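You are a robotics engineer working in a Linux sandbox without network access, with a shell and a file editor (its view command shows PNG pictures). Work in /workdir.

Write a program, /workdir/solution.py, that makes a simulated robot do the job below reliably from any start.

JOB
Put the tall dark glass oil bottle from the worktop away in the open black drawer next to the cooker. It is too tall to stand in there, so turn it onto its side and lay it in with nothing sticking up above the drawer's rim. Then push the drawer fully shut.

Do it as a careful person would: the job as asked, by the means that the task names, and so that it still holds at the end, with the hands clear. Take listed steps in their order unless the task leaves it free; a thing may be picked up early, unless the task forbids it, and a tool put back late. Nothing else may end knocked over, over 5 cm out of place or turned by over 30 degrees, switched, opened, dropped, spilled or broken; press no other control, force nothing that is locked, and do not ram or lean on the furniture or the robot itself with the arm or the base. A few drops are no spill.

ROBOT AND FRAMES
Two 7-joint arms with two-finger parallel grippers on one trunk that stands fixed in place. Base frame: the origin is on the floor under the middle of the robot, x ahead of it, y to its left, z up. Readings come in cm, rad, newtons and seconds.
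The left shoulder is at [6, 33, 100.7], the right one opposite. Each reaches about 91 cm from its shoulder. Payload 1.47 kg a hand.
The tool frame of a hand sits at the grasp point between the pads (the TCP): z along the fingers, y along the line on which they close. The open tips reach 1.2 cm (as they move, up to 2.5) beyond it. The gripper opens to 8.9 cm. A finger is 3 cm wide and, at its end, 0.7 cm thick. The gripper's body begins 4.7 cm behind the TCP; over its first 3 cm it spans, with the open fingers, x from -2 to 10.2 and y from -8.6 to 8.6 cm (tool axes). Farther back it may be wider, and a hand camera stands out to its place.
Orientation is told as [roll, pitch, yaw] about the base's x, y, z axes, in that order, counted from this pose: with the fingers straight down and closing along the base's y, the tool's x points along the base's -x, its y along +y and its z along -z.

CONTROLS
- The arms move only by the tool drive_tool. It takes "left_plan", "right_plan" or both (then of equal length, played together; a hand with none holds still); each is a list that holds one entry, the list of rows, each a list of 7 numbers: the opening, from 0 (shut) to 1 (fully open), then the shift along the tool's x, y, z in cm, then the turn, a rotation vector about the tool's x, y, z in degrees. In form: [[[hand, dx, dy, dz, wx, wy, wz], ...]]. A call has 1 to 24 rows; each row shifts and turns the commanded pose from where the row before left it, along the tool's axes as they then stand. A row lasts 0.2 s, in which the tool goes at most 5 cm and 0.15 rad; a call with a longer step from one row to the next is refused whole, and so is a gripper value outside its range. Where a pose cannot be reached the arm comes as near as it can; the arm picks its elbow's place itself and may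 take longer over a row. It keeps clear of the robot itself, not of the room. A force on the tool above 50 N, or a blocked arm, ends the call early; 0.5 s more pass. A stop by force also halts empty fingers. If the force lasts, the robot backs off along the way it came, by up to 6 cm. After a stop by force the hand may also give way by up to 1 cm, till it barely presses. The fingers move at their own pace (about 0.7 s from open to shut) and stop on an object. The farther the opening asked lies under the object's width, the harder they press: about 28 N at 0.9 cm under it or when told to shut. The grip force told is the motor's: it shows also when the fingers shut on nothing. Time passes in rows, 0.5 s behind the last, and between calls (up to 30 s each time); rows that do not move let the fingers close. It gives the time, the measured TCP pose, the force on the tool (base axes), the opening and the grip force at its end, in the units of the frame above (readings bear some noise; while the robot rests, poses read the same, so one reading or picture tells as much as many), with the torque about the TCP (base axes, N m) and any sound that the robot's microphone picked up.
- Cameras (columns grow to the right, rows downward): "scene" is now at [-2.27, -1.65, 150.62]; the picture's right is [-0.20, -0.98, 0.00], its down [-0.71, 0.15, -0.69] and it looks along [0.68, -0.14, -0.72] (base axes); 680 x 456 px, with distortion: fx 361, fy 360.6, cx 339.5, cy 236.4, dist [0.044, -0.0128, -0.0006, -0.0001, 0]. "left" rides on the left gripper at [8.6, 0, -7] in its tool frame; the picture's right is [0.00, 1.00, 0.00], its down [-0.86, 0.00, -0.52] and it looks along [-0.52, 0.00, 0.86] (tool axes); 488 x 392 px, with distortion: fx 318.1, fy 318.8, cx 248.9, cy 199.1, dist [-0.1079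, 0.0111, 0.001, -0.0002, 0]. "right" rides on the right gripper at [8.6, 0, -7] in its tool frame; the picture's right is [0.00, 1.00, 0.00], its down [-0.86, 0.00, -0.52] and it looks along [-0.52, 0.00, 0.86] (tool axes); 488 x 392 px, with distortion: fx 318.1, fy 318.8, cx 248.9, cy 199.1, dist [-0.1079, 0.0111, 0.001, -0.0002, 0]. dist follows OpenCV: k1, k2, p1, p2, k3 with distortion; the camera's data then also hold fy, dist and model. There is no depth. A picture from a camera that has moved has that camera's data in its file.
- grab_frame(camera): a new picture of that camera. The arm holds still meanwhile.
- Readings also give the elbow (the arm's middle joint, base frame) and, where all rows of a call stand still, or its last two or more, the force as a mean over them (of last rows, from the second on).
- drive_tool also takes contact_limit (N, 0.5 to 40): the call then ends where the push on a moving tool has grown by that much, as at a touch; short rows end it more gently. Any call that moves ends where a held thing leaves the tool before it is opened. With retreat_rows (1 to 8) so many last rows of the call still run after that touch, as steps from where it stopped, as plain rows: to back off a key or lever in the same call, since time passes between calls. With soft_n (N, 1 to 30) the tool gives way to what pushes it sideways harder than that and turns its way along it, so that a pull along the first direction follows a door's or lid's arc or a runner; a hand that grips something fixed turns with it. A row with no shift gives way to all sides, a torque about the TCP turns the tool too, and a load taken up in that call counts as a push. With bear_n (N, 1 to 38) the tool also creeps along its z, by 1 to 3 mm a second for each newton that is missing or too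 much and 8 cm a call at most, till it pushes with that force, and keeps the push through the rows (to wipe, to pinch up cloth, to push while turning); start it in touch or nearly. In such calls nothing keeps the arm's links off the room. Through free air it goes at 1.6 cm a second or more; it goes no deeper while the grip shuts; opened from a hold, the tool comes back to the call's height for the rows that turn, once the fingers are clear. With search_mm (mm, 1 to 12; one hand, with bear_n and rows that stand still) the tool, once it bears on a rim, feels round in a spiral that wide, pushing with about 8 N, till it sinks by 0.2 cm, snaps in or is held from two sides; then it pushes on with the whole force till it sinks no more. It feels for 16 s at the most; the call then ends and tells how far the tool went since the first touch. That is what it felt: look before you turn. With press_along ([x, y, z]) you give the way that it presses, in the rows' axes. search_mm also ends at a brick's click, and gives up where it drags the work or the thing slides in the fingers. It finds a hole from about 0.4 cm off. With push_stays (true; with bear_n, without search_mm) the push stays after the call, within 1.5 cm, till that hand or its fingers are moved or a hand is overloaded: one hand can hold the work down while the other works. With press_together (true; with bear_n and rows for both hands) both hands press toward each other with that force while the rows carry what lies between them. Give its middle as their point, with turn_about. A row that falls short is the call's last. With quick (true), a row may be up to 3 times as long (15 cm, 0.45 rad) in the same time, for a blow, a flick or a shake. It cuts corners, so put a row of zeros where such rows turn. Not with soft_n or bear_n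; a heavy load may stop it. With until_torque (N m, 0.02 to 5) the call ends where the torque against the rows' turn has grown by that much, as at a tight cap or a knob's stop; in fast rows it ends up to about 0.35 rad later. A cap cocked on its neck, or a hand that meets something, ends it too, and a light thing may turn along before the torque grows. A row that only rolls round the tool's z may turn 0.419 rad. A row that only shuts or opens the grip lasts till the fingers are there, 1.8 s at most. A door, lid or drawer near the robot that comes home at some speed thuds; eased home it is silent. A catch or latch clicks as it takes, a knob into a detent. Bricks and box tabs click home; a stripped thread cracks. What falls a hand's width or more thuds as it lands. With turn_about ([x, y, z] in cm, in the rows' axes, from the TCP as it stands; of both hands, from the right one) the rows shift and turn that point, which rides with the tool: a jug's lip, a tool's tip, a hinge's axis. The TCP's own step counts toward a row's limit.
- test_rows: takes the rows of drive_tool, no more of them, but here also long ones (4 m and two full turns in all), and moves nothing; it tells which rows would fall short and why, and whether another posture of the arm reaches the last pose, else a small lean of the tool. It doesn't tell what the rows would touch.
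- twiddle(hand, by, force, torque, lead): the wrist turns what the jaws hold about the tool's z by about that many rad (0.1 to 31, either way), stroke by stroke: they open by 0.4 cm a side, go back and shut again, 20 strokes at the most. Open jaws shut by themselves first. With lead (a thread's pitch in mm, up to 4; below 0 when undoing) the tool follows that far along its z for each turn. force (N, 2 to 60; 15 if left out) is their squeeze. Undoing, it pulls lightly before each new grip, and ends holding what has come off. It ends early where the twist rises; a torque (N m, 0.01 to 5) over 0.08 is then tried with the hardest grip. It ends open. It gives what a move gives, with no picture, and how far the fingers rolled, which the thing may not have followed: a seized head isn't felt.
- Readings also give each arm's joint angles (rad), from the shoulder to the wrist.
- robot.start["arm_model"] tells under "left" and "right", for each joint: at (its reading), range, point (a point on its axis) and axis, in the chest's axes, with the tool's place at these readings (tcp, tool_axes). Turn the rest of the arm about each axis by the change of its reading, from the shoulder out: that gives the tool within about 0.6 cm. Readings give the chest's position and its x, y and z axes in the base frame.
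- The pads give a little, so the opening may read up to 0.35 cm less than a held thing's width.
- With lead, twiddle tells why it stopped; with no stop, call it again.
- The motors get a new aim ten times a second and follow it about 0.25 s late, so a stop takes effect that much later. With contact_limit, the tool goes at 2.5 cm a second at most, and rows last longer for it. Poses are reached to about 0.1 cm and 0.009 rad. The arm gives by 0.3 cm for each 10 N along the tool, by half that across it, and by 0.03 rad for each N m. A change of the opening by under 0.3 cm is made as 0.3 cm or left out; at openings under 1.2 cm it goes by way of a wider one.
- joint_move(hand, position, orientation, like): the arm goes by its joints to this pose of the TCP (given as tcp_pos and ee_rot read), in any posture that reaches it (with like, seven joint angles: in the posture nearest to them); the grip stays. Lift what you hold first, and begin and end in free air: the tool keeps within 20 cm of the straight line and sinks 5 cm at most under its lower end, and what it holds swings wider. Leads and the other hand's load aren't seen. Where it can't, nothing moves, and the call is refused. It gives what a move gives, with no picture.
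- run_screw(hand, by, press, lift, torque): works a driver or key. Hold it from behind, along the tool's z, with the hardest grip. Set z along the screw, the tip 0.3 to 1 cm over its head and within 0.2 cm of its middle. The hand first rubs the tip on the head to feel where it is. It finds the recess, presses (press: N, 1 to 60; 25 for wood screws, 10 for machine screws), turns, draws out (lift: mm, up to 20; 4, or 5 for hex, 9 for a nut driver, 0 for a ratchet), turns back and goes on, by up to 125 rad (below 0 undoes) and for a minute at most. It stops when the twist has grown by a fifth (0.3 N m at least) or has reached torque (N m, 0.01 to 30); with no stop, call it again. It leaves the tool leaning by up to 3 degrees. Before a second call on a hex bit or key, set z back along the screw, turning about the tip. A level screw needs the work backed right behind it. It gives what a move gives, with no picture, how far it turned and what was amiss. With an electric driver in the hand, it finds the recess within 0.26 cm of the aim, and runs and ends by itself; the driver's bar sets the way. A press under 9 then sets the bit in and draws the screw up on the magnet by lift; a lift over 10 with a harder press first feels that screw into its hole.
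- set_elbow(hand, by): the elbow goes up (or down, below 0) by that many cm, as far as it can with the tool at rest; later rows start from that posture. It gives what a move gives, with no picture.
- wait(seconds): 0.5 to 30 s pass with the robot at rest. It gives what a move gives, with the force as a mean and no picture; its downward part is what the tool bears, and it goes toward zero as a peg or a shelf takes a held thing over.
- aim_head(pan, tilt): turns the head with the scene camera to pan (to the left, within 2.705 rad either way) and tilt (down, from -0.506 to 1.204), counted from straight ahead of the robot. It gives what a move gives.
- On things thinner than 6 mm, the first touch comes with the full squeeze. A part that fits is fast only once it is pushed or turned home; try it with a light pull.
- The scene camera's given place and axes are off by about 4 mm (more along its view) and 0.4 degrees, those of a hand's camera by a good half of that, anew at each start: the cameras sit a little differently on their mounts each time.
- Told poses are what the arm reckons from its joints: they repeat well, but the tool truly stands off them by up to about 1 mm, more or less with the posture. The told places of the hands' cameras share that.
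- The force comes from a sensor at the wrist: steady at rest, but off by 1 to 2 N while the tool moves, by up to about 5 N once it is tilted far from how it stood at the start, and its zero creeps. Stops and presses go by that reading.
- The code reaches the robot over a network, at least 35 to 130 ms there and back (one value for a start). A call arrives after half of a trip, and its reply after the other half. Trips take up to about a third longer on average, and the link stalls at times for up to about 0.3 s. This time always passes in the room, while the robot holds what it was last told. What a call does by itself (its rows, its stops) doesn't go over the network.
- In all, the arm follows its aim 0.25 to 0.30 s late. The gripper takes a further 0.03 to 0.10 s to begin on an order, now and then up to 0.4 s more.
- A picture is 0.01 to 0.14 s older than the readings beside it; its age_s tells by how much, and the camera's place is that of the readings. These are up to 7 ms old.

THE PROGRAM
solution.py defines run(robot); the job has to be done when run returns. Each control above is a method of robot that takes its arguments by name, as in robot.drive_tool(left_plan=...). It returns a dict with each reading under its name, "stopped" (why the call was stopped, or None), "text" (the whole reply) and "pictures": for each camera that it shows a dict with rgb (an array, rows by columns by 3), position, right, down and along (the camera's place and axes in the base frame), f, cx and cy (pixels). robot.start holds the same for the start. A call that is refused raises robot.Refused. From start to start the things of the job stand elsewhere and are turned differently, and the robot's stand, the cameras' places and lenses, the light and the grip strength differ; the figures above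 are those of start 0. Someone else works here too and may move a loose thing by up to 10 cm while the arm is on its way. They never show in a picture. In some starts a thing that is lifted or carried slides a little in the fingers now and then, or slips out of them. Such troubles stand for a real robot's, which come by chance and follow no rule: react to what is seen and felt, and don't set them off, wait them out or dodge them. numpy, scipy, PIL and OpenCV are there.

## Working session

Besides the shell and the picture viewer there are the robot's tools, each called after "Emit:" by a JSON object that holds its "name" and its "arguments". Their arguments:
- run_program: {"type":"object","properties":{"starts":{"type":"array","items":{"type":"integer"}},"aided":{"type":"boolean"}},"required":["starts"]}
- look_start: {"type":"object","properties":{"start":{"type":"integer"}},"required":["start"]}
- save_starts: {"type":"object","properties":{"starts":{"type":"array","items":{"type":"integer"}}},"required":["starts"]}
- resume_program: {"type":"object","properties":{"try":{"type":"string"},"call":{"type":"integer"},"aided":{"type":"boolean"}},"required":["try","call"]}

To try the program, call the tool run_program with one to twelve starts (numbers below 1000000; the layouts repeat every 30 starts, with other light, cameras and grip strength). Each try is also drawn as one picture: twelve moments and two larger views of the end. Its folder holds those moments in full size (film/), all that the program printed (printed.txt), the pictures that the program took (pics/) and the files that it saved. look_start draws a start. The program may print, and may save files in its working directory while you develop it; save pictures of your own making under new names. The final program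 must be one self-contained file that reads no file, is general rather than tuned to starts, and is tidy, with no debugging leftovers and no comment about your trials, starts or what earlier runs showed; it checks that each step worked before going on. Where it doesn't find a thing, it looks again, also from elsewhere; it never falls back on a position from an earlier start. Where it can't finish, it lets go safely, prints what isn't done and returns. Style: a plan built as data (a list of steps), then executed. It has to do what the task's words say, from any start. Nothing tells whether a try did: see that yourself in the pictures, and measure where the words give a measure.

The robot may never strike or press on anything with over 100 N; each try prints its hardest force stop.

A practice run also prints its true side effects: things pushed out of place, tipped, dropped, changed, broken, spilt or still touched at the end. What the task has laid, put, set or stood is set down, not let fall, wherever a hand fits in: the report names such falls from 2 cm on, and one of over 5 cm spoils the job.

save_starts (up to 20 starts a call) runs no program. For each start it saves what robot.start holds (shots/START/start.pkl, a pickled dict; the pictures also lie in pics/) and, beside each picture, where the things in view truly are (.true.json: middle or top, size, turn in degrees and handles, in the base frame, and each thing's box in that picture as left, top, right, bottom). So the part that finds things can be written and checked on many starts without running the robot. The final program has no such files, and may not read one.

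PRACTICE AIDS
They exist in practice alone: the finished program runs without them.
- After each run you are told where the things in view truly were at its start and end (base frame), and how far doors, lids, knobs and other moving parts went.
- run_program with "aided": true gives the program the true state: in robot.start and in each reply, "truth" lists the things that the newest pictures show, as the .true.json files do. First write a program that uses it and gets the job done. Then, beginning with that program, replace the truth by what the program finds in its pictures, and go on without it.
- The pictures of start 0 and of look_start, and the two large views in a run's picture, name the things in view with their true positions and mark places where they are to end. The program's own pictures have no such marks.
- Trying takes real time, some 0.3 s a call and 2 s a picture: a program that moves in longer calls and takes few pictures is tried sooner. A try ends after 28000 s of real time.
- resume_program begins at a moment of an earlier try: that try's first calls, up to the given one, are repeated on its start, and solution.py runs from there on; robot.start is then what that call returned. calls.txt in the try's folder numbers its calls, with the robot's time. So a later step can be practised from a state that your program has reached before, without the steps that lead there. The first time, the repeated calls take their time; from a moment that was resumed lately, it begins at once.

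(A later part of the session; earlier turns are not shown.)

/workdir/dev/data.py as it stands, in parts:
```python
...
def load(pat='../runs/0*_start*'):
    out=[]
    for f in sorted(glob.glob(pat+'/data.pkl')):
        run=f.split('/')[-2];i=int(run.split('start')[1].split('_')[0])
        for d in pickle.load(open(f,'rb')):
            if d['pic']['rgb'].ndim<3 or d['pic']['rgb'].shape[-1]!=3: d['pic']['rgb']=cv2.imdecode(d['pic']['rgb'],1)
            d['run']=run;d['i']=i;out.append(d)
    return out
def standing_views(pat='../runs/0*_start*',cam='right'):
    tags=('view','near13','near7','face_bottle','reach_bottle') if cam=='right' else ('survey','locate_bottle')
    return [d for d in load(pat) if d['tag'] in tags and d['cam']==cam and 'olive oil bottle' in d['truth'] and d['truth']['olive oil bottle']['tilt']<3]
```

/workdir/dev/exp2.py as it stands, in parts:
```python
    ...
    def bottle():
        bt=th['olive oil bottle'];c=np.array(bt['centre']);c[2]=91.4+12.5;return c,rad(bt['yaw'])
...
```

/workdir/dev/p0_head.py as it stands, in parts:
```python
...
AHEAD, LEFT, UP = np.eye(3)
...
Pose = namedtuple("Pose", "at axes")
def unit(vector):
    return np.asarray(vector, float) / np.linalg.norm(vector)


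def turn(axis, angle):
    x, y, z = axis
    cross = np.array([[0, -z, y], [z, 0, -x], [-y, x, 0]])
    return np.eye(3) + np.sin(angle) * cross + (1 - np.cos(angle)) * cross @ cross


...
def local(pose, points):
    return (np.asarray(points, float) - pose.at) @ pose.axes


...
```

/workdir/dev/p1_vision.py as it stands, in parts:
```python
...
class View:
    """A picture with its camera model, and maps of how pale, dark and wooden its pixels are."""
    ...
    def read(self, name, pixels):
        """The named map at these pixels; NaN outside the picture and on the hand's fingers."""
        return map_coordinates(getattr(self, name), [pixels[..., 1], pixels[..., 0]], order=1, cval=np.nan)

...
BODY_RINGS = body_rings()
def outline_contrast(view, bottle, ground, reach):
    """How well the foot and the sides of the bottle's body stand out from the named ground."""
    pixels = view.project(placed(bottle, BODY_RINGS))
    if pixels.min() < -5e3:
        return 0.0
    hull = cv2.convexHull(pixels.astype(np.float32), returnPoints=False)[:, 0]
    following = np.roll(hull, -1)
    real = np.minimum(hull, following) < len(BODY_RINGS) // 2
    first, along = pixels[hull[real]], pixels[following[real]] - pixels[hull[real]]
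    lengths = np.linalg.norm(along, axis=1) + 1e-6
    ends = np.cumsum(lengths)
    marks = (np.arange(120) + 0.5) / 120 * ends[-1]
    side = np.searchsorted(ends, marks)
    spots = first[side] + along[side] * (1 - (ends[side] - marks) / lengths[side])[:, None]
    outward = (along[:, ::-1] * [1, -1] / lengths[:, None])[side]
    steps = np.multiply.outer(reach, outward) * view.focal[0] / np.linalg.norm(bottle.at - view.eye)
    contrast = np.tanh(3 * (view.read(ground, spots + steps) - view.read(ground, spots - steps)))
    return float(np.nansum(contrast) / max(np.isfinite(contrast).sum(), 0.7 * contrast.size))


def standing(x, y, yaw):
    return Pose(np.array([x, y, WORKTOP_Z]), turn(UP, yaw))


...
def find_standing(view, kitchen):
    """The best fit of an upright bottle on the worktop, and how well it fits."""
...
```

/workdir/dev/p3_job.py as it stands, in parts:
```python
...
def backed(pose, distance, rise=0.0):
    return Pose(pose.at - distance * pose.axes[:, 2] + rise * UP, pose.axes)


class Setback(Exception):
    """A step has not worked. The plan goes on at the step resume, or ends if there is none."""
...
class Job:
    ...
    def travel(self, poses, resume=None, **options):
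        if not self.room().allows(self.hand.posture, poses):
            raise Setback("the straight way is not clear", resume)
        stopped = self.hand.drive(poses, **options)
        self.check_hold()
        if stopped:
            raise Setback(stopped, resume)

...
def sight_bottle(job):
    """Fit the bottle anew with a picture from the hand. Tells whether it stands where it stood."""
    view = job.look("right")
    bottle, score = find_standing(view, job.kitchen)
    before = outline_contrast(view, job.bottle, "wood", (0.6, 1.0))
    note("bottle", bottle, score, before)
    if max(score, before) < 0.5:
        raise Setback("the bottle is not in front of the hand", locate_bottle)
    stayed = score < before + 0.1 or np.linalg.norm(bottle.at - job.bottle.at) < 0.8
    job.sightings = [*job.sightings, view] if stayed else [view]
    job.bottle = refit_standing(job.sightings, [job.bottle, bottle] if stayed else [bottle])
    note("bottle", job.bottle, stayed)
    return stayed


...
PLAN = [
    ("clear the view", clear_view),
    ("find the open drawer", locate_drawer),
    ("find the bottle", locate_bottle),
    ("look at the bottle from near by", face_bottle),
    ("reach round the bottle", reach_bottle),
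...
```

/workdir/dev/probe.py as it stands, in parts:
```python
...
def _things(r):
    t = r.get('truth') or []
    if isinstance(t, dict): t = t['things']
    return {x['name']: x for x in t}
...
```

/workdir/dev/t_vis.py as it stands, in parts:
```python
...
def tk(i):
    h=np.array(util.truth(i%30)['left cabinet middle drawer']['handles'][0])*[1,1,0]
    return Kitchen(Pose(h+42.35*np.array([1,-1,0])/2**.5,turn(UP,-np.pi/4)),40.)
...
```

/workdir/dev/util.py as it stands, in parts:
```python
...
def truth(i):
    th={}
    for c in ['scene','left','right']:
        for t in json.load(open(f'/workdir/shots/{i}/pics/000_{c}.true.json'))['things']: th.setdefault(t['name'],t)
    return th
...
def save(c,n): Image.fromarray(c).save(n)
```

```bash
cd /workdir/runs; grep -E '^#' 008_start54/log.txt | cut -c1-260 | head -90; ls 008_start54 008_start54/pics | head -100; cat ../dev/mk.sh; cat ../dev/probe.py
```

```text
# step clear_view
# step locate_drawer
# drawer [48.85 11.17 -0.79 40.36] 0.94929254 0.7316257778644841
# kitchen [ 77.16 -17.6    0.  ] -45.47 40.36 ERR [0.61 0.96 0.  ]
# step locate_bottle
# bottle [ 83.24 -12.92  91.4 ] [0. 0. 1.] 55.6 0.9634408315022787 ERR [1.74 0.18 0.  ] 7.6
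# step face_bottle
# swing 2 [-1.31  1.06  1.57  1.82  0.17  0.49 -1.34]
# enter 75 3.4212528404998994 [-1.31  1.06  1.57  1.82  0.17  0.49 -1.34]
# bottle [ 81.25 -13.1   91.4 ] [0. 0. 1.] 70.6 0.674074363708496 0.01647097071011861 ERR [-0.25  0.    0.  ] 22.6
# bottle [ 81.25 -13.1   91.4 ] [0. 0. 1.] 70.6 False ERR [-0.25  0.    0.  ] 22.6
# step reach_bottle
# swing 1 [-1.03  1.1   1.36  1.29  0.24  1.05 -1.47]
# enter 80 2.9656826622711945 [-1.03  1.1   1.36  1.29  0.24  1.05 -1.47]
# bottle [ 81.63 -12.86  91.4 ] [0. 0. 1.] 44.0 0.6416300455729167 0.5231657028198242 ERR [0.13 0.24 0.  ] -4.0
# bottle [ 81.45 -13.52  91.4 ] [0. 0. 1.] 48.4 True ERR [-0.05 -0.42  0.  ] 0.4
# bottle [ 81.43 -13.44  91.4 ] [0. 0. 1.] 47.8 0.5480604807535807 0.5459147135416667 ERR [-0.07 -0.34  0.  ] -0.2
# bottle [ 81.45 -13.48  91.4 ] [0. 0. 1.] 48.0 True ERR [-0.05 -0.38  0.  ] 0.0
# bottle [ 78.78 -16.06  91.4 ] [0. 0. 1.] 98.3 0.49733597891671316 0.4914044062296549 ERR [-2.72 -2.96  0.  ] -39.7
# setback the bottle is not in front of the hand
# step locate_bottle
# swing 1 [-0.35 -0.45  0.    2.5   0.   -0.3   0.  ]
# bottle [ 83.26 -12.93  91.4 ] [0. 0. 1.] 55.6 0.9629950205485026 ERR [1.76 0.17 0.  ] 7.6
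# step face_bottle
# swing 2 [-1.31  1.06  1.57  1.82  0.17  0.49 -1.34]
# enter 75 3.42066489924656 [-1.31  1.06  1.57  1.82  0.17  0.49 -1.34]
# bottle [ 81.38 -13.58  91.4 ] [0. 0. 1.] 52.9 0.6544589996337891 0.017851622899373372 ERR [-0.12 -0.48  0.  ] 4.9
# bottle [ 81.38 -13.58  91.4 ] [0. 0. 1.] 53.0 False ERR [-0.12 -0.48  0.  ] 5.0
# step reach_bottle
# swing 1 [-1.42  1.06  1.64  1.98  0.15  0.4  -1.3 ]
# enter 69 3.5185005604917303 [-1.42  1.06  1.64  1.98  0.15  0.4  -1.3 ]
# bottle [ 81.49 -13.57  91.4 ] [0. 0. 1.] -42.5 0.6649967193603515 0.6520409901936849 ERR [-0.01 -0.47  0.  ] -0.5
# bottle [ 81.41 -13.52  91.4 ] [0. 0. 1.] 52.5 True ERR [-0.09 -0.42  0.  ] 4.5
# bottle [ 81.49 -13.6   91.4 ] [0. 0. 1.] 45.4 0.6287461598714192 0.6199628194173177 ERR [-0.01 -0.5   0.  ] -2.6
# bottle [ 81.44 -13.55  91.4 ] [0. 0. 1.] 48.9 True ERR [-0.06 -0.45  0.  ] 0.9
# bottle [ 83.8 -11.2  91.4] [0. 0. 1.] -11.2 0.401218318939209 0.5128572463989258 ERR [2.3 1.9 0. ] 30.8
# bottle [ 81.49 -13.52  91.4 ] [0. 0. 1.] 47.6 True ERR [-0.01 -0.42  0.  ] -0.4
# step lift_bottle
# oil 17.499999999999964 0.3644681660113511
# weight -2.9
# setback the bottle has slid down in the fingers
# step face_bottle
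# swing 1 [-1.48  1.02  1.68  2.12  0.19  0.21 -1.28]
# enter 86 3.591011794903707 [-1.48  1.02  1.68  2.12  0.19  0.21 -1.28]
# bottle [ 81.45 -13.59  91.4 ] [0. 0. 1.] 52.3 0.7097367604573568 0.7220946629842122 ERR [-0.05 -0.39  0.  ] -0.7
# bottle [ 81.45 -13.59  91.4 ] [0. 0. 1.] 52.3 True ERR [-0.05 -0.39  0.  ] -0.7
# step reach_bottle
# swing 1 [-1.43  1.02  1.63  1.99  0.23  0.38 -1.36]
# enter 68 3.5022415742984245 [-1.43  1.02  1.63  1.99  0.23  0.38 -1.36]
# bottle [ 81.45 -13.6   91.4 ] [0. 0. 1.] 52.0 0.6828978856404623 0.6820471445719402 ERR [-0.05 -0.4   0.  ] -1.0
# bottle [ 81.45 -13.6   91.4 ] [0. 0. 1.] 52.1 True ERR [-0.05 -0.4   0.  ] -0.9
# bottle [ 81.47 -13.59  91.4 ] [0. 0. 1.] 51.6 0.6343443552652995 0.633268165588379 ERR [-0.03 -0.39  0.  ] -1.4
# bottle [ 81.45 -13.59  91.4 ] [0. 0. 1.] 52.1 True ERR [-0.05 -0.39  0.  ] -0.9
# bottle [ 83.99 -11.71  91.4 ] [0. 0. 1.] 15.1 0.44764960606892906 0.5200112660725912 ERR [2.49 1.49 0.  ] -37.9
# bottle [ 81.48 -13.57  91.4 ] [0. 0. 1.] 51.9 True ERR [-0.02 -0.37  0.  ] -1.1
# step lift_bottle
# oil 17.599999999999966 0.39611253357595877
# weight 7.999999999999999
# oil 17.399999999999967 0.38091629484185463
# step carry_bottle
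# oil 19.29999999999996 0.513194740370468
# step turn_bottle
# swing 1 [ 0.59  0.48  0.04  1.49 -0.31  1.15 -1.6 ]
# enter 91 4.658940323132991 [ 0.59  0.48  0.04  1.49 -0.31  1.15 -1.6 ]
# torque slide -0.2937494339847735
# step lay_bottle
# touch stopped in row 7 (right hand): the force on the tool changed by as much as was asked; the commanded pose now lies on the row's line, as far along as the tool got [-0.05  0.03  1.58]
# touch stopped in row 4 (right hand): the force on the tool changed by as much as was asked; the commanded pose now lies on the row's line, as far along as the tool got [ 0.06 -0.01  1.47]
# step inspect_bottle
# swing 1 [ 0.4   0.6   0.07  1.58  0.18  1.04 -1.99]
# enter 18 5.088847802686563 [ 0.4   0.6   0.07  1.58  0.18  1.04 -1.99]
# lying [-20.99  -2.02  46.8 ] 0.8683036804199219
# step face_drawer
# swing 1 [ 0.96  0.59  0.17  1.77 -0.68  1.08 -0.83]
# enter 32 5.329685353341303 [ 0.96  0.59  0.17  1.77 -0.68  1.08 -0.83]
# step push_drawer
# home stop 0.36813321274526123 : click
# step withdraw
# tab [-3.25 -3.   -2.75 -2.5  -2.25 -2.   -1.75 -1.5  -1.25 -1.   -0.75 -0.5  -0.25  0.    0.25  0.5   0.75]
008_start54:
calls.txt
data.pkl
film
film.png
log.txt
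pics
printed.txt
solution.py

008_start54/pics:
000_left.json
000_left.png
000_right.json
000_right.png
000_scene.json
000_scene.png
005_scene.json
005_scene.png
007_scene.json
007_scene.png
011_right.json
011_right.png
014_right.json
014_right.png
017_right.json
017_right.png
019_right.json
019_right.png
028_scene.json
028_scene.png
032_right.json
032_right.png
035_right.json
035_right.png
037_right.json
037_right.png
040_right.json
040_right.png
042_right.json
042_right.png
046_right.json
046_right.png
048_right.json
048_right.png
051_right.json
051_right.png
058_right.json
058_right.png
061_right.json
061_right.png
063_right.json
063_right.png
066_right.json
066_right.png
068_right.json
068_right.png
072_right.json
072_right.png
074_right.json
074_right.png
076_right.json
076_right.png
079_right.json
079_right.png
080_right.json
080_right.png
082_right.json
082_right.png
086_right.json
086_right.png
089_right.json
089_right.png
091_right.json
091_right.png
093_right.json
093_right.png
100_right.json
100_right.png
115_right.json
115_right.png
#!/bin/bash
cd /workdir/dev
if [ "$1" = final ]; then
  cat p0_head.py p1_vision.py p2_arm.py p3_job.py | grep -vE '^\s*note\(' > ../solution.py
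else
  cat p0_head.py p1_vision.py p2_arm.py p3_job.py probe.py > ../solution.py
fi
python3 -m py_compile ../solution.py && wc -l ../solution.py


# ---- development only: logging wrapper ----
import pickle, sys, traceback
np.set_printoptions(precision=2, suppress=True, linewidth=220)
_LOG = None; _TRUTH = {}; _DATA = []; _STEP = ['']; _N = [0]
SPY = True
def _things(r):
    t = r.get('truth') or []
    if isinstance(t, dict): t = t['things']
    return {x['name']: x for x in t}
def note(key, *a):
    if key == 'step': _STEP[0] = a[0]
    if key == 'bottle':
        b = a[0]; t = _TRUTH.get('olive oil bottle')
        a = (b.at, b.axes[:, 2], round(np.degrees(bearing(b.axes[:, 0])), 1), *a[1:])
        if t: a += ('ERR', placed(b, 14.4 * UP) - t['centre'], round((a[2] - t['yaw'] + 45) % 90 - 45, 1))
    if key == 'kitchen':
        k = a[0]; a = (k.frame.at, round(np.degrees(bearing(k.frame.axes[:, 0])), 2), round(k.opening, 2))
        t = _TRUTH.get('left cabinet middle drawer')
        if t: a += ('ERR', (k.frame.at - np.array(t['handles'][0]) * [1, 1, 0]) @ turn(UP, -np.pi / 4) - [42.35, 0, 0])
    print('#', key, *a, file=_LOG, flush=True)
class _Probe:
    def __init__(s, r):
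        s._r = r; s.start = r.start; s.Refused = r.Refused; s.last = r.start; _TRUTH.update(_things(r.start)); s.aided = bool(_TRUTH)
    def pose(s):
        return Pose(np.array(s.last['right_tcp_pos']), Rotation.from_euler('xyz', s.last['right_ee_rot']).as_matrix() @ FINGERS_DOWN)
    def __getattr__(s, name):
        def call(**k):
            _N[0] += 1
            try: r = getattr(s._r, name)(**k)
            except s._r.Refused as e:
                print(f'[{_N[0]}] REFUSED', name, str(e)[:300], file=_LOG, flush=True); raise
            if name == 'grab_frame':
                t = _things(r); _TRUTH.update(t); c = k['camera']; b = t.get('olive oil bottle')
                _DATA.append(dict(tag=_STEP[0], n=_N[0], cam=c, pic={a: v for a, v in r['pictures'][c].items()}, truth=t, pose=tuple(s.pose()), width=s.last['right_gripper_width']))
                print(f'[{_N[0]}] pic {c}', *(('truth', b['centre'], b['yaw'], b['tilt'], 'in hand', local(s.pose(), b['centre'])) if b else ()), file=_LOG, flush=True)
            elif 'right_tcp_pos' in r:
                s.last = r; h = 'left' if 'left_plan' in k or k.get('hand') == 'left' else 'right'
                extra = [l[:160] for l in r['text'].split('\n') if 'heard' in l or 'out of reach' in l or 'short' in l]
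                print(f"[{_N[0]}] {name[:5]} {h[0]} t={r['time_s']} p={r[h+'_tcp_pos']} q={np.array(r[h+'_joint angles'])} F={r[h+'_force']} T={r[h+'_torque']} w={r[h+'_gripper_width']} ff={r[h+'_finger_force']}", r['stopped'] or '', *extra, file=_LOG, flush=True)
                if SPY and s.aided and h == 'right' and name in ('drive_tool', 'joint_move') and 5 < r['right_gripper_width'] < 7.6 and r['right_finger_force'] > 10:
                    s.grab_frame(camera='right')
            return r
        return call
_run = run
def run(robot):
    global _LOG
    _LOG = open('log.txt', 'w')
    try: _run(_Probe(robot))
    except Exception:
        traceback.print_exc(file=_LOG); traceback.print_exc(file=sys.stdout)
    finally:
        _LOG.close()
        for d in _DATA: d['pic']['rgb'] = cv2.imencode('.png', np.asarray(d['pic']['rgb']))[1]
        pickle.dump(_DATA, open('data.pkl', 'wb'))
```

```bash
cd /workdir/runs/008_start54/pics; python3 -c "
from PIL import Image
fs=['011_right','014_right','017_right','019_right','042_right','007_scene']
im=Image.new('RGB',(488*3,392*2))
for i,f in enumerate(fs):
    im.paste(Image.open(f+'.png').resize((488,392)),((i%3)*488,(i//3)*392))
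im.save('/tmp/m.png')"; cd /workdir/runs; for d in 008*; do echo $d $(grep -E '^# bottle' $d/log.txt | awk '{for(i=1;i<=NF;i++) if ($i ~ /^0\.[0-9]{6,}/) {printf "%.2f ", $i; break}}') '|' $(grep -E '^# (lying)' $d/log.txt | awk '{printf "%.2f ", $NF}') '| oil' $(grep -E '^# oil' $d/log.txt | awk '{printf "%.1f/%.2f ", $3,$4}') '| home' $(grep -E '^# home' $d/log.txt | awk '{printf "%.2f ", $4}') '| tab' $(grep -E '^# tab' $d/log.txt | cut -c7-14); done
```

```text
008_start37 0.98 0.98 0.98 0.98 0.95 | 0.75 | oil 18.6/0.52 18.6/0.41 19.0/0.73 | home -0.19 | tab [-3.25 -
008_start44 0.98 0.98 0.99 0.98 0.92 | 0.71 | oil 18.0/0.67 18.0/0.66 18.4/0.90 | home -0.59 | tab [-3.25 -
008_start45 0.98 0.97 0.96 0.95 0.92 | 0.85 | oil 18.7/0.62 18.6/0.44 18.9/0.68 | home -0.53 | tab [-3.25 -
008_start46 0.98 0.99 0.99 0.99 0.98 | 0.74 | oil 18.5/0.64 18.5/0.60 18.5/0.83 | home 0.00 | tab [-3.5 -
008_start47 0.99 0.99 0.99 0.99 0.99 | 0.84 | oil 18.8/0.69 18.8/0.68 18.7/0.82 | home 0.29 | tab [-4. -
008_start48 0.97 0.99 0.99 0.99 0.99 | 0.88 | oil 18.7/0.58 18.8/0.54 18.8/0.82 | home -0.05 | tab [-3.5 -
008_start49 0.99 0.88 0.87 0.83 0.76 | 0.79 | oil 18.2/0.49 17.8/0.48 18.6/0.79 | home -0.51 | tab [-3.5 -
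008_start50 0.98 0.99 0.99 0.99 0.99 | 0.75 | oil 18.4/0.57 18.5/0.51 18.5/0.52 | home 0.06 | tab [-4. -
008_start51 0.97 0.98 0.98 0.96 0.96 | 0.89 | oil 19.0/0.60 18.8/0.71 18.8/0.55 | home -0.24 | tab [-3.25 -
008_start52 0.99 0.98 0.98 0.98 0.98 | 0.79 | oil 18.6/0.58 18.3/0.46 18.7/0.83 | home 0.32 | tab [-3.75 -
008_start53 0.95 0.99 0.99 0.99 0.99 | 0.77 | oil 18.5/0.69 18.2/0.51 18.7/0.43 | home 0.33 | tab [-3.75 -
008_start54 0.96 0.67 0.64 0.55 0.50 0.96 0.65 0.66 0.63 0.40 0.71 0.68 0.63 0.45 | 0.87 | oil 17.5/0.36 17.6/0.40 17.4/0.38 19.3/0.51 | home 0.37 | tab [-3.25 -
```

View /tmp/m.png

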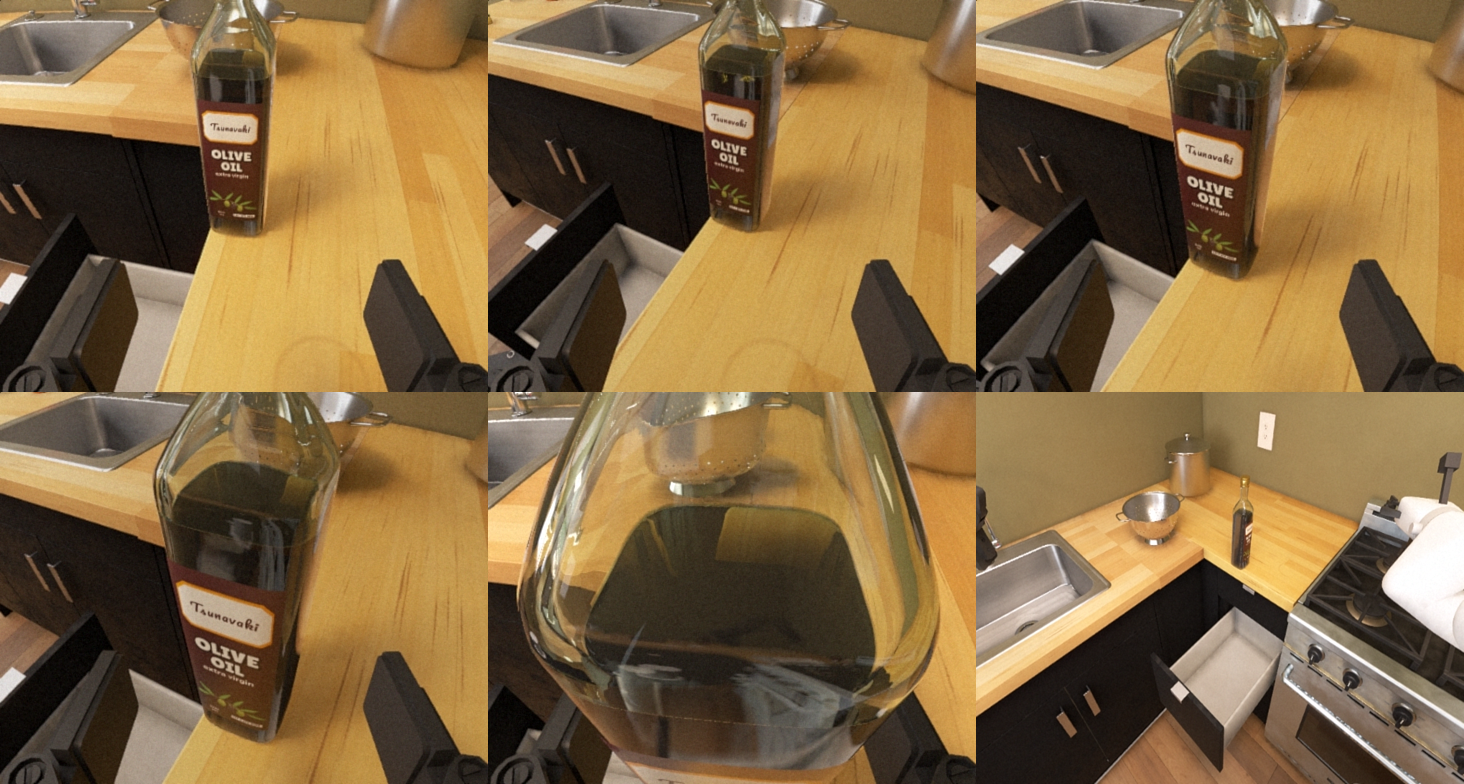

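```bash
cd /workdir/runs; grep -E 'pic ' 008_start54/log.txt | head -8 | cut -c1-200; cat ../dev/data.py; cat ../dev/t_v2.py; python3 - <<'E'
import json,glob
for s in (24,54):
    for f in glob.glob(f'/workdir/shots/{s}/**/*scene*.true.json',recursive=True):
        t=json.load(open(f)); t=t['things'] if isinstance(t,dict) else t
        print(s,[x for x in t if 'oil' in x['name']])
E
```

```text
[4] pic scene truth [81.5, -13.1, 105.8] -42.0 0 in hand [-15.23 -44.54  15.36]
[6] pic scene truth [81.5, -13.1, 105.8] -42.0 0 in hand [-15.23 -44.54  15.36]
[9] pic right truth [81.5, -13.1, 105.8] -42.0 0 in hand [ 1.63 -1.32 20.39]
[12] pic right truth [81.5, -13.1, 105.8] -42.0 0 in hand [ 1.8   0.29 21.6 ]
[14] pic right truth [81.5, -13.1, 105.8] -42.0 0 in hand [ 2.09 -0.02 13.96]
[16] pic right truth [81.5, -13.1, 105.8] -42.0 0 in hand [ 1.88 -0.08  6.77]
[23] pic scene truth [81.5, -13.1, 105.8] -42.0 0 in hand [-15.05 -44.55  15.54]
[26] pic right truth [81.5, -13.1, 105.8] -42.0 0 in hand [ 1.58 -1.3  20.39]
import glob,pickle,cv2,numpy as np
def load(pat='../runs/0*_start*'):
    out=[]
    for f in sorted(glob.glob(pat+'/data.pkl')):
        run=f.split('/')[-2];i=int(run.split('start')[1].split('_')[0])
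        for d in pickle.load(open(f,'rb')):
            if d['pic']['rgb'].ndim<3 or d['pic']['rgb'].shape[-1]!=3: d['pic']['rgb']=cv2.imdecode(d['pic']['rgb'],1)
            d['run']=run;d['i']=i;out.append(d)
    return out
def standing_views(pat='../runs/0*_start*',cam='right'):
    tags=('view','near13','near7','face_bottle','reach_bottle') if cam=='right' else ('survey','locate_bottle')
    return [d for d in load(pat) if d['tag'] in tags and d['cam']==cam and 'olive oil bottle' in d['truth'] and d['truth']['olive oil bottle']['tilt']<3]
from t_vis import *
import data
A=data.load()
E=[]
for d in A:
    if d['tag']=='locate_drawer':
        V=[View(util.loadpic(f"../runs/{d['run']}/pics/000_{c}.png"),c) for c in('scene','left','right')]+[View(d['pic'],'scene')]
        k=find_drawer(V);T=tk(d['i']);E.append([*local(T.frame,k.frame.at)[:2],local(T.frame,placed(k.frame,[-k.opening,0,0]))[0]+40,np.degrees(bearing(k.frame.axes[:,0]))+45,k.opening])
E=np.array(E);print('u,v,face,yaw,opening',E.mean(0),E.std(0),abs(E-[0,0,0,0,40]).max(0))
print('standing, scene',np.array([find_standing(View(d['pic'],'scene'),tk(d['i']))[1] for d in A if d['tag'] in('locate_bottle','survey') and d['cam']=='scene']))
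print('none standing, scene',np.array([find_standing(View(d['pic'],'scene'),tk(d['i']))[1] for d in A if d['tag'] in('roll','low','check','shut','push') and d['cam']=='scene']))
print('none standing, hand',np.array([find_standing(View(d['pic'],d['cam']),tk(d['i']))[1] for d in A if d['tag'] in('roll','low','check','shut') and d['cam']=='left']))
for d in A:
    if d['tag'] in('inspect_bottle','check') and d['cam']=='right':
        t0=time.time();b,s=find_lying(View(d['pic'],'right'),tk(d['i']));t=d['truth'].get('olive oil bottle');print(d['run'],t and placed(b,14.4*UP)-t['centre'],round(s,2),round(time.time()-t0,1),end=' | ')
24 [{'name': 'olive oil bottle', 'centre': [81.5, -13.2, 105.8], 'size': [6.2, 6.2, 28.8], 'yaw': -42.0, 'tilt': 0, 'foot_top_z': [91.4, 120.2], 'box': [315, 63, 346, 168]}]
```

```bash
cd /workdir/runs; for d in 00[4-8]*; do echo $d $(grep -E 'pic .*truth' $d/log.txt | head -7 | sed -E 's/.*truth \[([^]]*)\].*/(\1)/' | uniq | tr '\n' ' '); done
```

```text
004_start22
004_start3
004_start5
004_start7
004_start8
004_start9
005_start30 (82.9, -11.2, 105.8) (82.9, -11.0, 105.8)
005_start31 (76.1, -16.0, 105.8)
005_start32 (85.5, -3.3, 105.8)
005_start33 (85.5, -11.5, 105.8) (85.5, -11.4, 105.8)
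005_start35 (72.1, -20.5, 105.8) (71.9, -20.3, 105.8)
005_start37 (92.6, -12.9, 105.8) (93.5, -12.2, 105.9)
006_start32
007_start30 (82.9, -11.2, 105.8) (82.8, -11.1, 105.8)
007_start34 (72.3, -23.7, 105.8) (72.1, -23.6, 105.8)
007_start36 (73.7, -23.2, 105.8) (73.6, -23.2, 105.8)
007_start37 (92.6, -12.9, 105.8)
007_start38 (88.2, -0.7, 105.8)
007_start39 (79.1, -32.7, 105.8)
007_start40 (83.8, -25.1, 105.8)
007_start41 (83.8, -15.2, 105.8) (83.9, -15.1, 105.8)
007_start42 (89.8, -20.5, 105.8)
007_start43 (80.5, -17.9, 105.8) (80.5, -18.0, 105.8)
007_start44 (84.0, -20.5, 105.8)
007_start45 (91.9, -10.7, 105.8)
008_start37 (92.6, -12.9, 105.8)
008_start44 (84.0, -20.5, 105.8)
008_start45 (91.9, -10.7, 105.8)
008_start46 (85.8, -9.2, 105.8)
008_start47 (79.1, -11.0, 105.8)
008_start48 (87.1, -19.2, 105.8)
008_start49 (87.3, 0.0, 105.8)
008_start50 (85.6, -16.0, 105.8)
008_start51 (82.3, -15.8, 105.8)
008_start52 (94.3, -18.9, 105.8)
008_start53 (87.3, -21.4, 105.8)
008_start54 (81.5, -13.1, 105.8)grep: 004_start22/log.txt: No such file or directory
grep: 004_start3/log.txt: No such file or directory
grep: 004_start5/log.txt: No such file or directory
grep: 004_start7/log.txt: No such file or directory
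grep: 004_start8/log.txt: No such file or directory
grep: 004_start9/log.txt: No such file or directory
grep: 006_start32/log.txt: No such file or directory
```

```bash
cd /workdir/dev; cat t_vis.py | head -40; cat > t_edge.py <<'E'
from t_vis import *
import data,sys,collections
A=data.standing_views()
print(len(A))
R=collections.defaultdict(list)
for d in A:
    t=d['truth']['olive oil bottle']; V=View(d['pic'],'right'); K=tk(d['i'])
    tb=standing(*t['centre'][:2],np.radians(t['yaw']))
    dist=np.linalg.norm((d['pose'][0]-np.array(t['centre']))[:2])
    if dist<4: continue
    b,s=find_standing(V,K)
    R[d['run']].append((round(dist),round(outline_contrast(V,tb,'wood',(0.6,1.0)),2),round(s,2),round(float(np.linalg.norm(b.at-tb.at)),1)))
for r,v in R.items(): print(r,round(local(tk(int(r.split('start')[1])).frame,[*[d for d in A if d['run']==r][0]['truth']['olive oil bottle']['centre']])[0],1),v)
E
python3 t_edge.py
```

```text
import sys,time,glob,pickle
import util
NOTE={}
def note(k,*a): NOTE[k]=a
exec(open('p0_head.py').read()+open('p1_vision.py').read())
np.set_printoptions(precision=2,suppress=True,linewidth=200)
def tk(i):
    h=np.array(util.truth(i%30)['left cabinet middle drawer']['handles'][0])*[1,1,0]
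    return Kitchen(Pose(h+42.35*np.array([1,-1,0])/2**.5,turn(UP,-np.pi/4)),40.)
def berr(b,t,eye):
    e=b.at[:2]-t['centre'][:2];d=unit((b.at-eye)[:2])
    return np.array([e@d,d[0]*e[1]-d[1]*e[0],(np.degrees(bearing(b.axes[:,0]))-t['yaw']+45)%90-45])
if __name__=='__main__':
  if sys.argv[1]=='d':
    for i in range(30):
        s=util.start(i);t0=time.time();V=[View(p,c) for c,p in s['pictures'].items()]
        k=find_drawer(V);T=tk(i);dt=time.time()-t0
        b,sc=find_standing(V[0],T)
        print(i,k and (local(T.frame,k.frame.at)[:2],round(np.degrees(bearing(k.frame.axes[:,0]))+45,2),round(k.opening,2)),np.array(NOTE['drawer'][1:]),round(dt,1),'| bottle',berr(b,util.truth(i)['olive oil bottle'],V[0].eye),round(sc,2),round(time.time()-t0-dt,1))
  else:
    for f in sorted(glob.glob(sys.argv[2]+'/data.pkl')):
        i=int(f.split('start')[1].split('/')[0])
        for d in pickle.load(open(f,'rb')):
            if d['tag'] in('survey','view','near13','near7') and d['cam']!='left' and 'olive oil bottle' in d['truth']:
                v=View(d['pic'],d['cam']);b,sc=find_standing(v,tk(i));print(i,d['tag'],d['cam'],berr(b,d['truth']['olive oil bottle'],v.eye),round(sc,2))
136
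004_start22 13.7 [(23, 0.97, 0.98, 0.5), (13, 0.98, 0.99, 0.4), (10, 0.97, 0.99, 0.5)]
004_start3 7.2 [(23, 0.99, 0.99, 0.3), (13, 0.99, 0.99, 0.1), (7, 0.99, 0.99, 0.2)]
004_start5 4.1 [(23, 0.97, 0.98, 0.6), (13, 0.96, 0.97, 0.4), (7, 0.88, 0.92, 0.4)]
004_start7 13.2 [(23, 0.98, 0.99, 0.4), (12, 0.95, 0.99, 0.4), (7, 0.86, 0.98, 0.6)]
004_start8 1.5 [(23, 0.93, 0.93, 0.3), (13, 0.99, 0.99, 0.0), (7, 0.99, 0.99, 0.2)]
004_start9 12.7 [(23, 0.99, 0.99, 0.3), (13, 0.99, 0.99, 0.5), (7, 0.98, 0.98, 0.6)]
005_start30 5.2 [(20, 0.96, 0.99, 0.4), (21, 0.97, 0.99, 0.4), (13, 0.98, 0.99, 0.2), (7, 0.97, 0.99, 0.3)]
005_start31 3.8 [(20, 0.77, 0.8, 0.5), (21, 0.89, 0.89, 0.2), (13, 0.79, 0.79, 0.1), (7, 0.66, 0.42, 2.7)]
005_start32 1.4 [(21, 0.99, 0.99, 0.0), (21, 0.99, 0.99, 0.1), (13, 0.99, 0.99, 0.0), (7, 0.97, 0.96, 0.1)]
005_start33 7.2 [(19, 0.99, 0.99, 0.3), (21, 0.99, 0.99, 0.2), (13, 0.99, 0.99, 0.2), (7, 0.99, 0.99, 0.2)]
005_start35 4.1 [(21, 0.88, 0.87, 0.4), (22, 0.91, 0.96, 0.6), (14, 0.89, 0.93, 0.4), (7, 0.8, 0.84, 0.3)]
005_start37 13.2 [(22, 0.91, 0.97, 0.9), (21, 0.96, 0.98, 0.3), (13, 0.92, 0.95, 0.3), (7, 0.84, 0.89, 0.2)]
007_start30 5.2 [(20, 0.96, 0.99, 0.4), (21, 0.97, 0.99, 0.4), (13, 0.98, 0.99, 0.3), (7, 0.97, 0.99, 0.3)]
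007_start34 6.5 [(20, 0.98, 0.98, 0.5), (21, 0.98, 0.99, 0.4), (13, 0.96, 0.96, 0.4), (7, 0.87, 0.9, 0.5)]
007_start36 7.1 [(19, 0.99, 0.99, 0.3), (21, 0.99, 0.99, 0.2), (13, 0.99, 0.99, 0.1), (7, 0.99, 0.99, 0.0)]
007_start37 13.2 [(22, 0.96, 0.98, 0.4)]
007_start38 1.5 [(20, 0.99, 0.99, 0.1), (21, 0.98, 0.99, 0.3), (13, 0.97, 0.99, 0.3), (7, 0.89, 0.98, 0.3)]
007_start39 12.7 [(20, 0.99, 0.99, 0.2), (21, 0.99, 0.99, 0.2), (13, 0.99, 0.99, 0.0), (7, 0.99, 0.99, 0.2)]
007_start40 15.6 [(21, 0.99, 0.99, 0.3), (21, 0.99, 0.99, 0.2), (13, 0.98, 0.99, 0.2), (6, 0.96, 0.98, 0.3)]
007_start41 3.6 [(19, 0.99, 0.99, 0.2), (21, 0.99, 0.99, 0.2), (14, 0.99, 0.99, 0.2), (7, 0.99, 0.99, 0.3)]
007_start42 16.6 [(20, 0.99, 0.99, 0.2), (21, 0.99, 0.99, 0.3), (14, 0.99, 0.99, 0.3), (7, 0.98, 0.98, 0.4)]
007_start43 3.2 [(20, 0.99, 0.99, 0.2), (21, 0.99, 0.99, 0.1), (13, 0.99, 0.99, 0.1), (7, 0.99, 0.99, 0.4)]
007_start45 11.2 [(22, 0.95, 0.97, 0.6)]
008_start37 13.2 [(22, 0.96, 0.98, 0.3), (21, 0.95, 0.98, 0.5), (13, 0.95, 0.98, 0.5), (7, 0.9, 0.95, 0.4)]
008_start44 7.5 [(21, 0.92, 0.98, 0.5), (21, 0.97, 0.99, 0.3), (13, 0.98, 0.98, 0.3), (7, 0.91, 0.92, 0.2)]
008_start45 11.2 [(22, 0.95, 0.98, 0.6), (21, 0.95, 0.96, 0.4), (13, 0.92, 0.95, 0.4), (7, 0.9, 0.92, 0.2)]
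008_start46 5.8 [(20, 0.98, 0.99, 0.3), (21, 0.98, 0.99, 0.4), (13, 0.98, 0.99, 0.2), (7, 0.98, 0.98, 0.1)]
008_start47 2.3 [(19, 0.99, 0.99, 0.0), (21, 0.99, 0.99, 0.1), (13, 0.99, 0.99, 0.1), (7, 0.99, 0.99, 0.3)]
008_start48 13.8 [(20, 0.99, 0.99, 0.2), (21, 0.99, 0.99, 0.3), (13, 0.99, 0.99, 0.1), (7, 0.99, 0.99, 0.2)]
008_start49 0.4 [(21, 0.85, 0.88, 0.7), (21, 0.82, 0.87, 0.7), (13, 0.79, 0.83, 0.5), (6, 0.72, 0.76, 0.3)]
008_start50 10.5 [(20, 0.97, 0.99, 0.5), (21, 0.97, 0.99, 0.5), (13, 0.97, 0.99, 0.5), (6, 0.82, 0.99, 0.5)]
008_start51 8.0 [(21, 0.97, 0.98, 0.5), (21, 0.96, 0.98, 0.3), (13, 0.95, 0.96, 0.2), (7, 0.94, 0.96, 0.4)]
008_start52 13.7 [(21, 0.98, 0.98, 0.2), (21, 0.98, 0.98, 0.2), (13, 0.98, 0.98, 0.3), (7, 0.98, 0.98, 0.4)]
008_start53 15.5 [(20, 0.98, 0.99, 0.4), (21, 0.98, 0.99, 0.4), (14, 0.98, 0.99, 0.4), (7, 0.97, 0.99, 0.4)]
008_start54 0.5 [(20, 0.68, 0.67, 0.5), (21, 0.64, 0.64, 0.3), (14, 0.56, 0.55, 0.4), (7, 0.49, 0.43, 0.1), (20, 0.68, 0.65, 0.4), (22, 0.67, 0.66, 0.5), (14, 0.64, 0.64, 0.5), (7, 0.49, 0.45, 2.5), (22, 0.72, 0.71, 0.4), (22, 0.69, 0.68, 0.4), (14, 0.65, 0.63, 0.4), (7, 0.52, 0.4, 2.9)]
```

```bash
cd /workdir/dev; cat > t_moved.py <<'E'
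from t_vis import *
import data,sys,collections,pickle
A=data.standing_views()
rows=[]
for d in A:
    t=d['truth']['olive oil bottle']; V=View(d['pic'],'right'); K=tk(d['i'])
    tb=standing(*t['centre'][:2],np.radians(t['yaw']))
    dist=np.linalg.norm((d['pose'][0]-np.array(t['centre']))[:2])
    if dist<4: continue
    b,s=find_standing(V,K); err=float(np.linalg.norm(b.at-tb.at))
    ahead=unit((tb.at-V.eye)*[1,1,0]); 
    for r in (1.5,3,5,8):
        for a in np.radians(np.arange(0,360,45)):
            old=Pose(tb.at+r*turn(UP,a)@ahead,tb.axes)
            rows.append((dist,r,np.degrees(a),outline_contrast(V,old,'wood',(0.6,1.0)),s,err))
R=np.array(rows);np.save('/tmp/moved.npy',R)
for r in (1.5,3,5,8):
    m=R[:,1]==r
    print(r,'before pct',np.percentile(R[m,3],[50,90,99,100]),'seen as moved',np.mean(R[m,4]>=np.maximum(R[m,3]+0.1,0.5)),'stayed(wrong)',np.mean((R[m,4]<np.maximum(R[m,3]+0.1,0.5))&(R[m,3]>=0.35)))
E
python3 t_moved.py
```

```text
Traceback (most recent call last):
  File "/workdir/dev/t_moved.py", line 15, in <module>
    rows.append((dist,r,np.degrees(a),outline_contrast(V,old,'wood',(0.6,1.0)),s,err))
                                      ~~~~~~~~~~~~~~~~^^^^^^^^^^^^^^^^^^^^^^^^
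  File "<string>", line 233, in outline_contrast
IndexError: index -1 is out of bounds for axis 0 with size 0
```

```bash
cd /workdir/dev; python3 - <<'E'
s=open('p1_vision.py').read()
s=s.replace("""    real = np.minimum(hull, following) < len(BODY_RINGS) // 2
""","""    real = np.minimum(hull, following) < len(BODY_RINGS) // 2
    if not real.any():
        return 0.0
""")
open('p1_vision.py','w').write(s)
E
python3 t_moved.py
```

```text
1.5 before pct [0.22 0.8  0.97 0.98] seen as moved 0.8970588235294118 stayed(wrong) 0.0744485294117647
3 before pct [0.06 0.6  0.84 0.87] seen as moved 0.9696691176470589 stayed(wrong) 0.001838235294117647
5 before pct [0.01 0.33 0.67 0.75] seen as moved 0.9705882352941176 stayed(wrong) 0.0
8 before pct [-0.05  0.1   0.42  0.52] seen as moved 0.9705882352941176 stayed(wrong) 0.0
```

```bash
cd /workdir/dev; python3 - <<'E'
s=open('p3_job.py').read()
s=s.replace("    if max(score, before) < 0.5:\n","    if score < 0.5 and before < 0.35:\n")
s=s.replace("    stayed = score < before + 0.1 or np.linalg.norm","    stayed = score < max(before + 0.1, 0.5) or np.linalg.norm")
open('p3_job.py','w').write(s)
E
python3 - <<'E'
import sys; sys.path.insert(0,'/workdir/dev')
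import util, numpy as np
C={i:util.truth(i)['olive oil bottle']['centre'][:2] for i in range(30)}
open('/workdir/dev/inject.py','w').write('''

# ---- development only: fault injection ----
_C=%r
_INJ={0:'giveup',1:'repush',2:'relay',3:'moved_far',4:'blind',5:'moved_side',6:'moved_near',8:'giveup_lift'}
_run2=run
def run(robot):
    global tab_is_home, find_standing
    c=np.array(_things(robot.start)['olive oil bottle']['centre'][:2])
    kind=_INJ.get(min(_C,key=lambda i:np.linalg.norm(c-_C[i])))
    print('INJECT',kind); done=[]
    def after(action,fn):
        def wrapped(job):
            action(job)
            if not done: done.append(1); fn(job)
        wrapped.__name__=action.__name__
        globals()[action.__name__]=wrapped
        for k,(n,a) in enumerate(PLAN):
            if a is action: PLAN[k]=(n,wrapped)
    def fail(job): raise Setback('injected')
    def shift(d):
        def fn(job):
            job.bottle=Pose(job.bottle.at+np.array(d),job.bottle.axes); job.sightings=[]
        return fn
    if kind=='giveup': after(turn_bottle,fail)
    if kind=='giveup_lift': after(carry_bottle,fail)
    if kind=='moved_far': after(face_bottle,shift([-8,0,0]))
    if kind=='moved_near': after(face_bottle,shift([8,3,0]))
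    if kind=='moved_side': after(locate_bottle,shift([3,9,0]))
    if kind=='repush':
        real=tab_is_home
        def tab_is_home(v,k):
            if not done: done.append(1); return False
            return real(v,k)
    if kind=='relay':
        def fn(job):
            _,over,floor=job.route.poses
            job.travel([over,backed(floor,0,4)],stride=2.0); job.travel([over],stride=2.0)
            raise Setback('injected',turn_bottle)
        after(turn_bottle,fn)
    if kind=='blind':
        real2=find_standing
        def find_standing(v,k):
            b,s=real2(v,k); done.append(1)
            return (b,0.0) if len(done)<=4 else (b,s)
    _run2(robot)
''' % C)
E
cat p0_head.py p1_vision.py p2_arm.py p3_job.py probe.py inject.py > ../solution.py; python3 -m py_compile ../solution.py && echo ok
```

```text
ok
```

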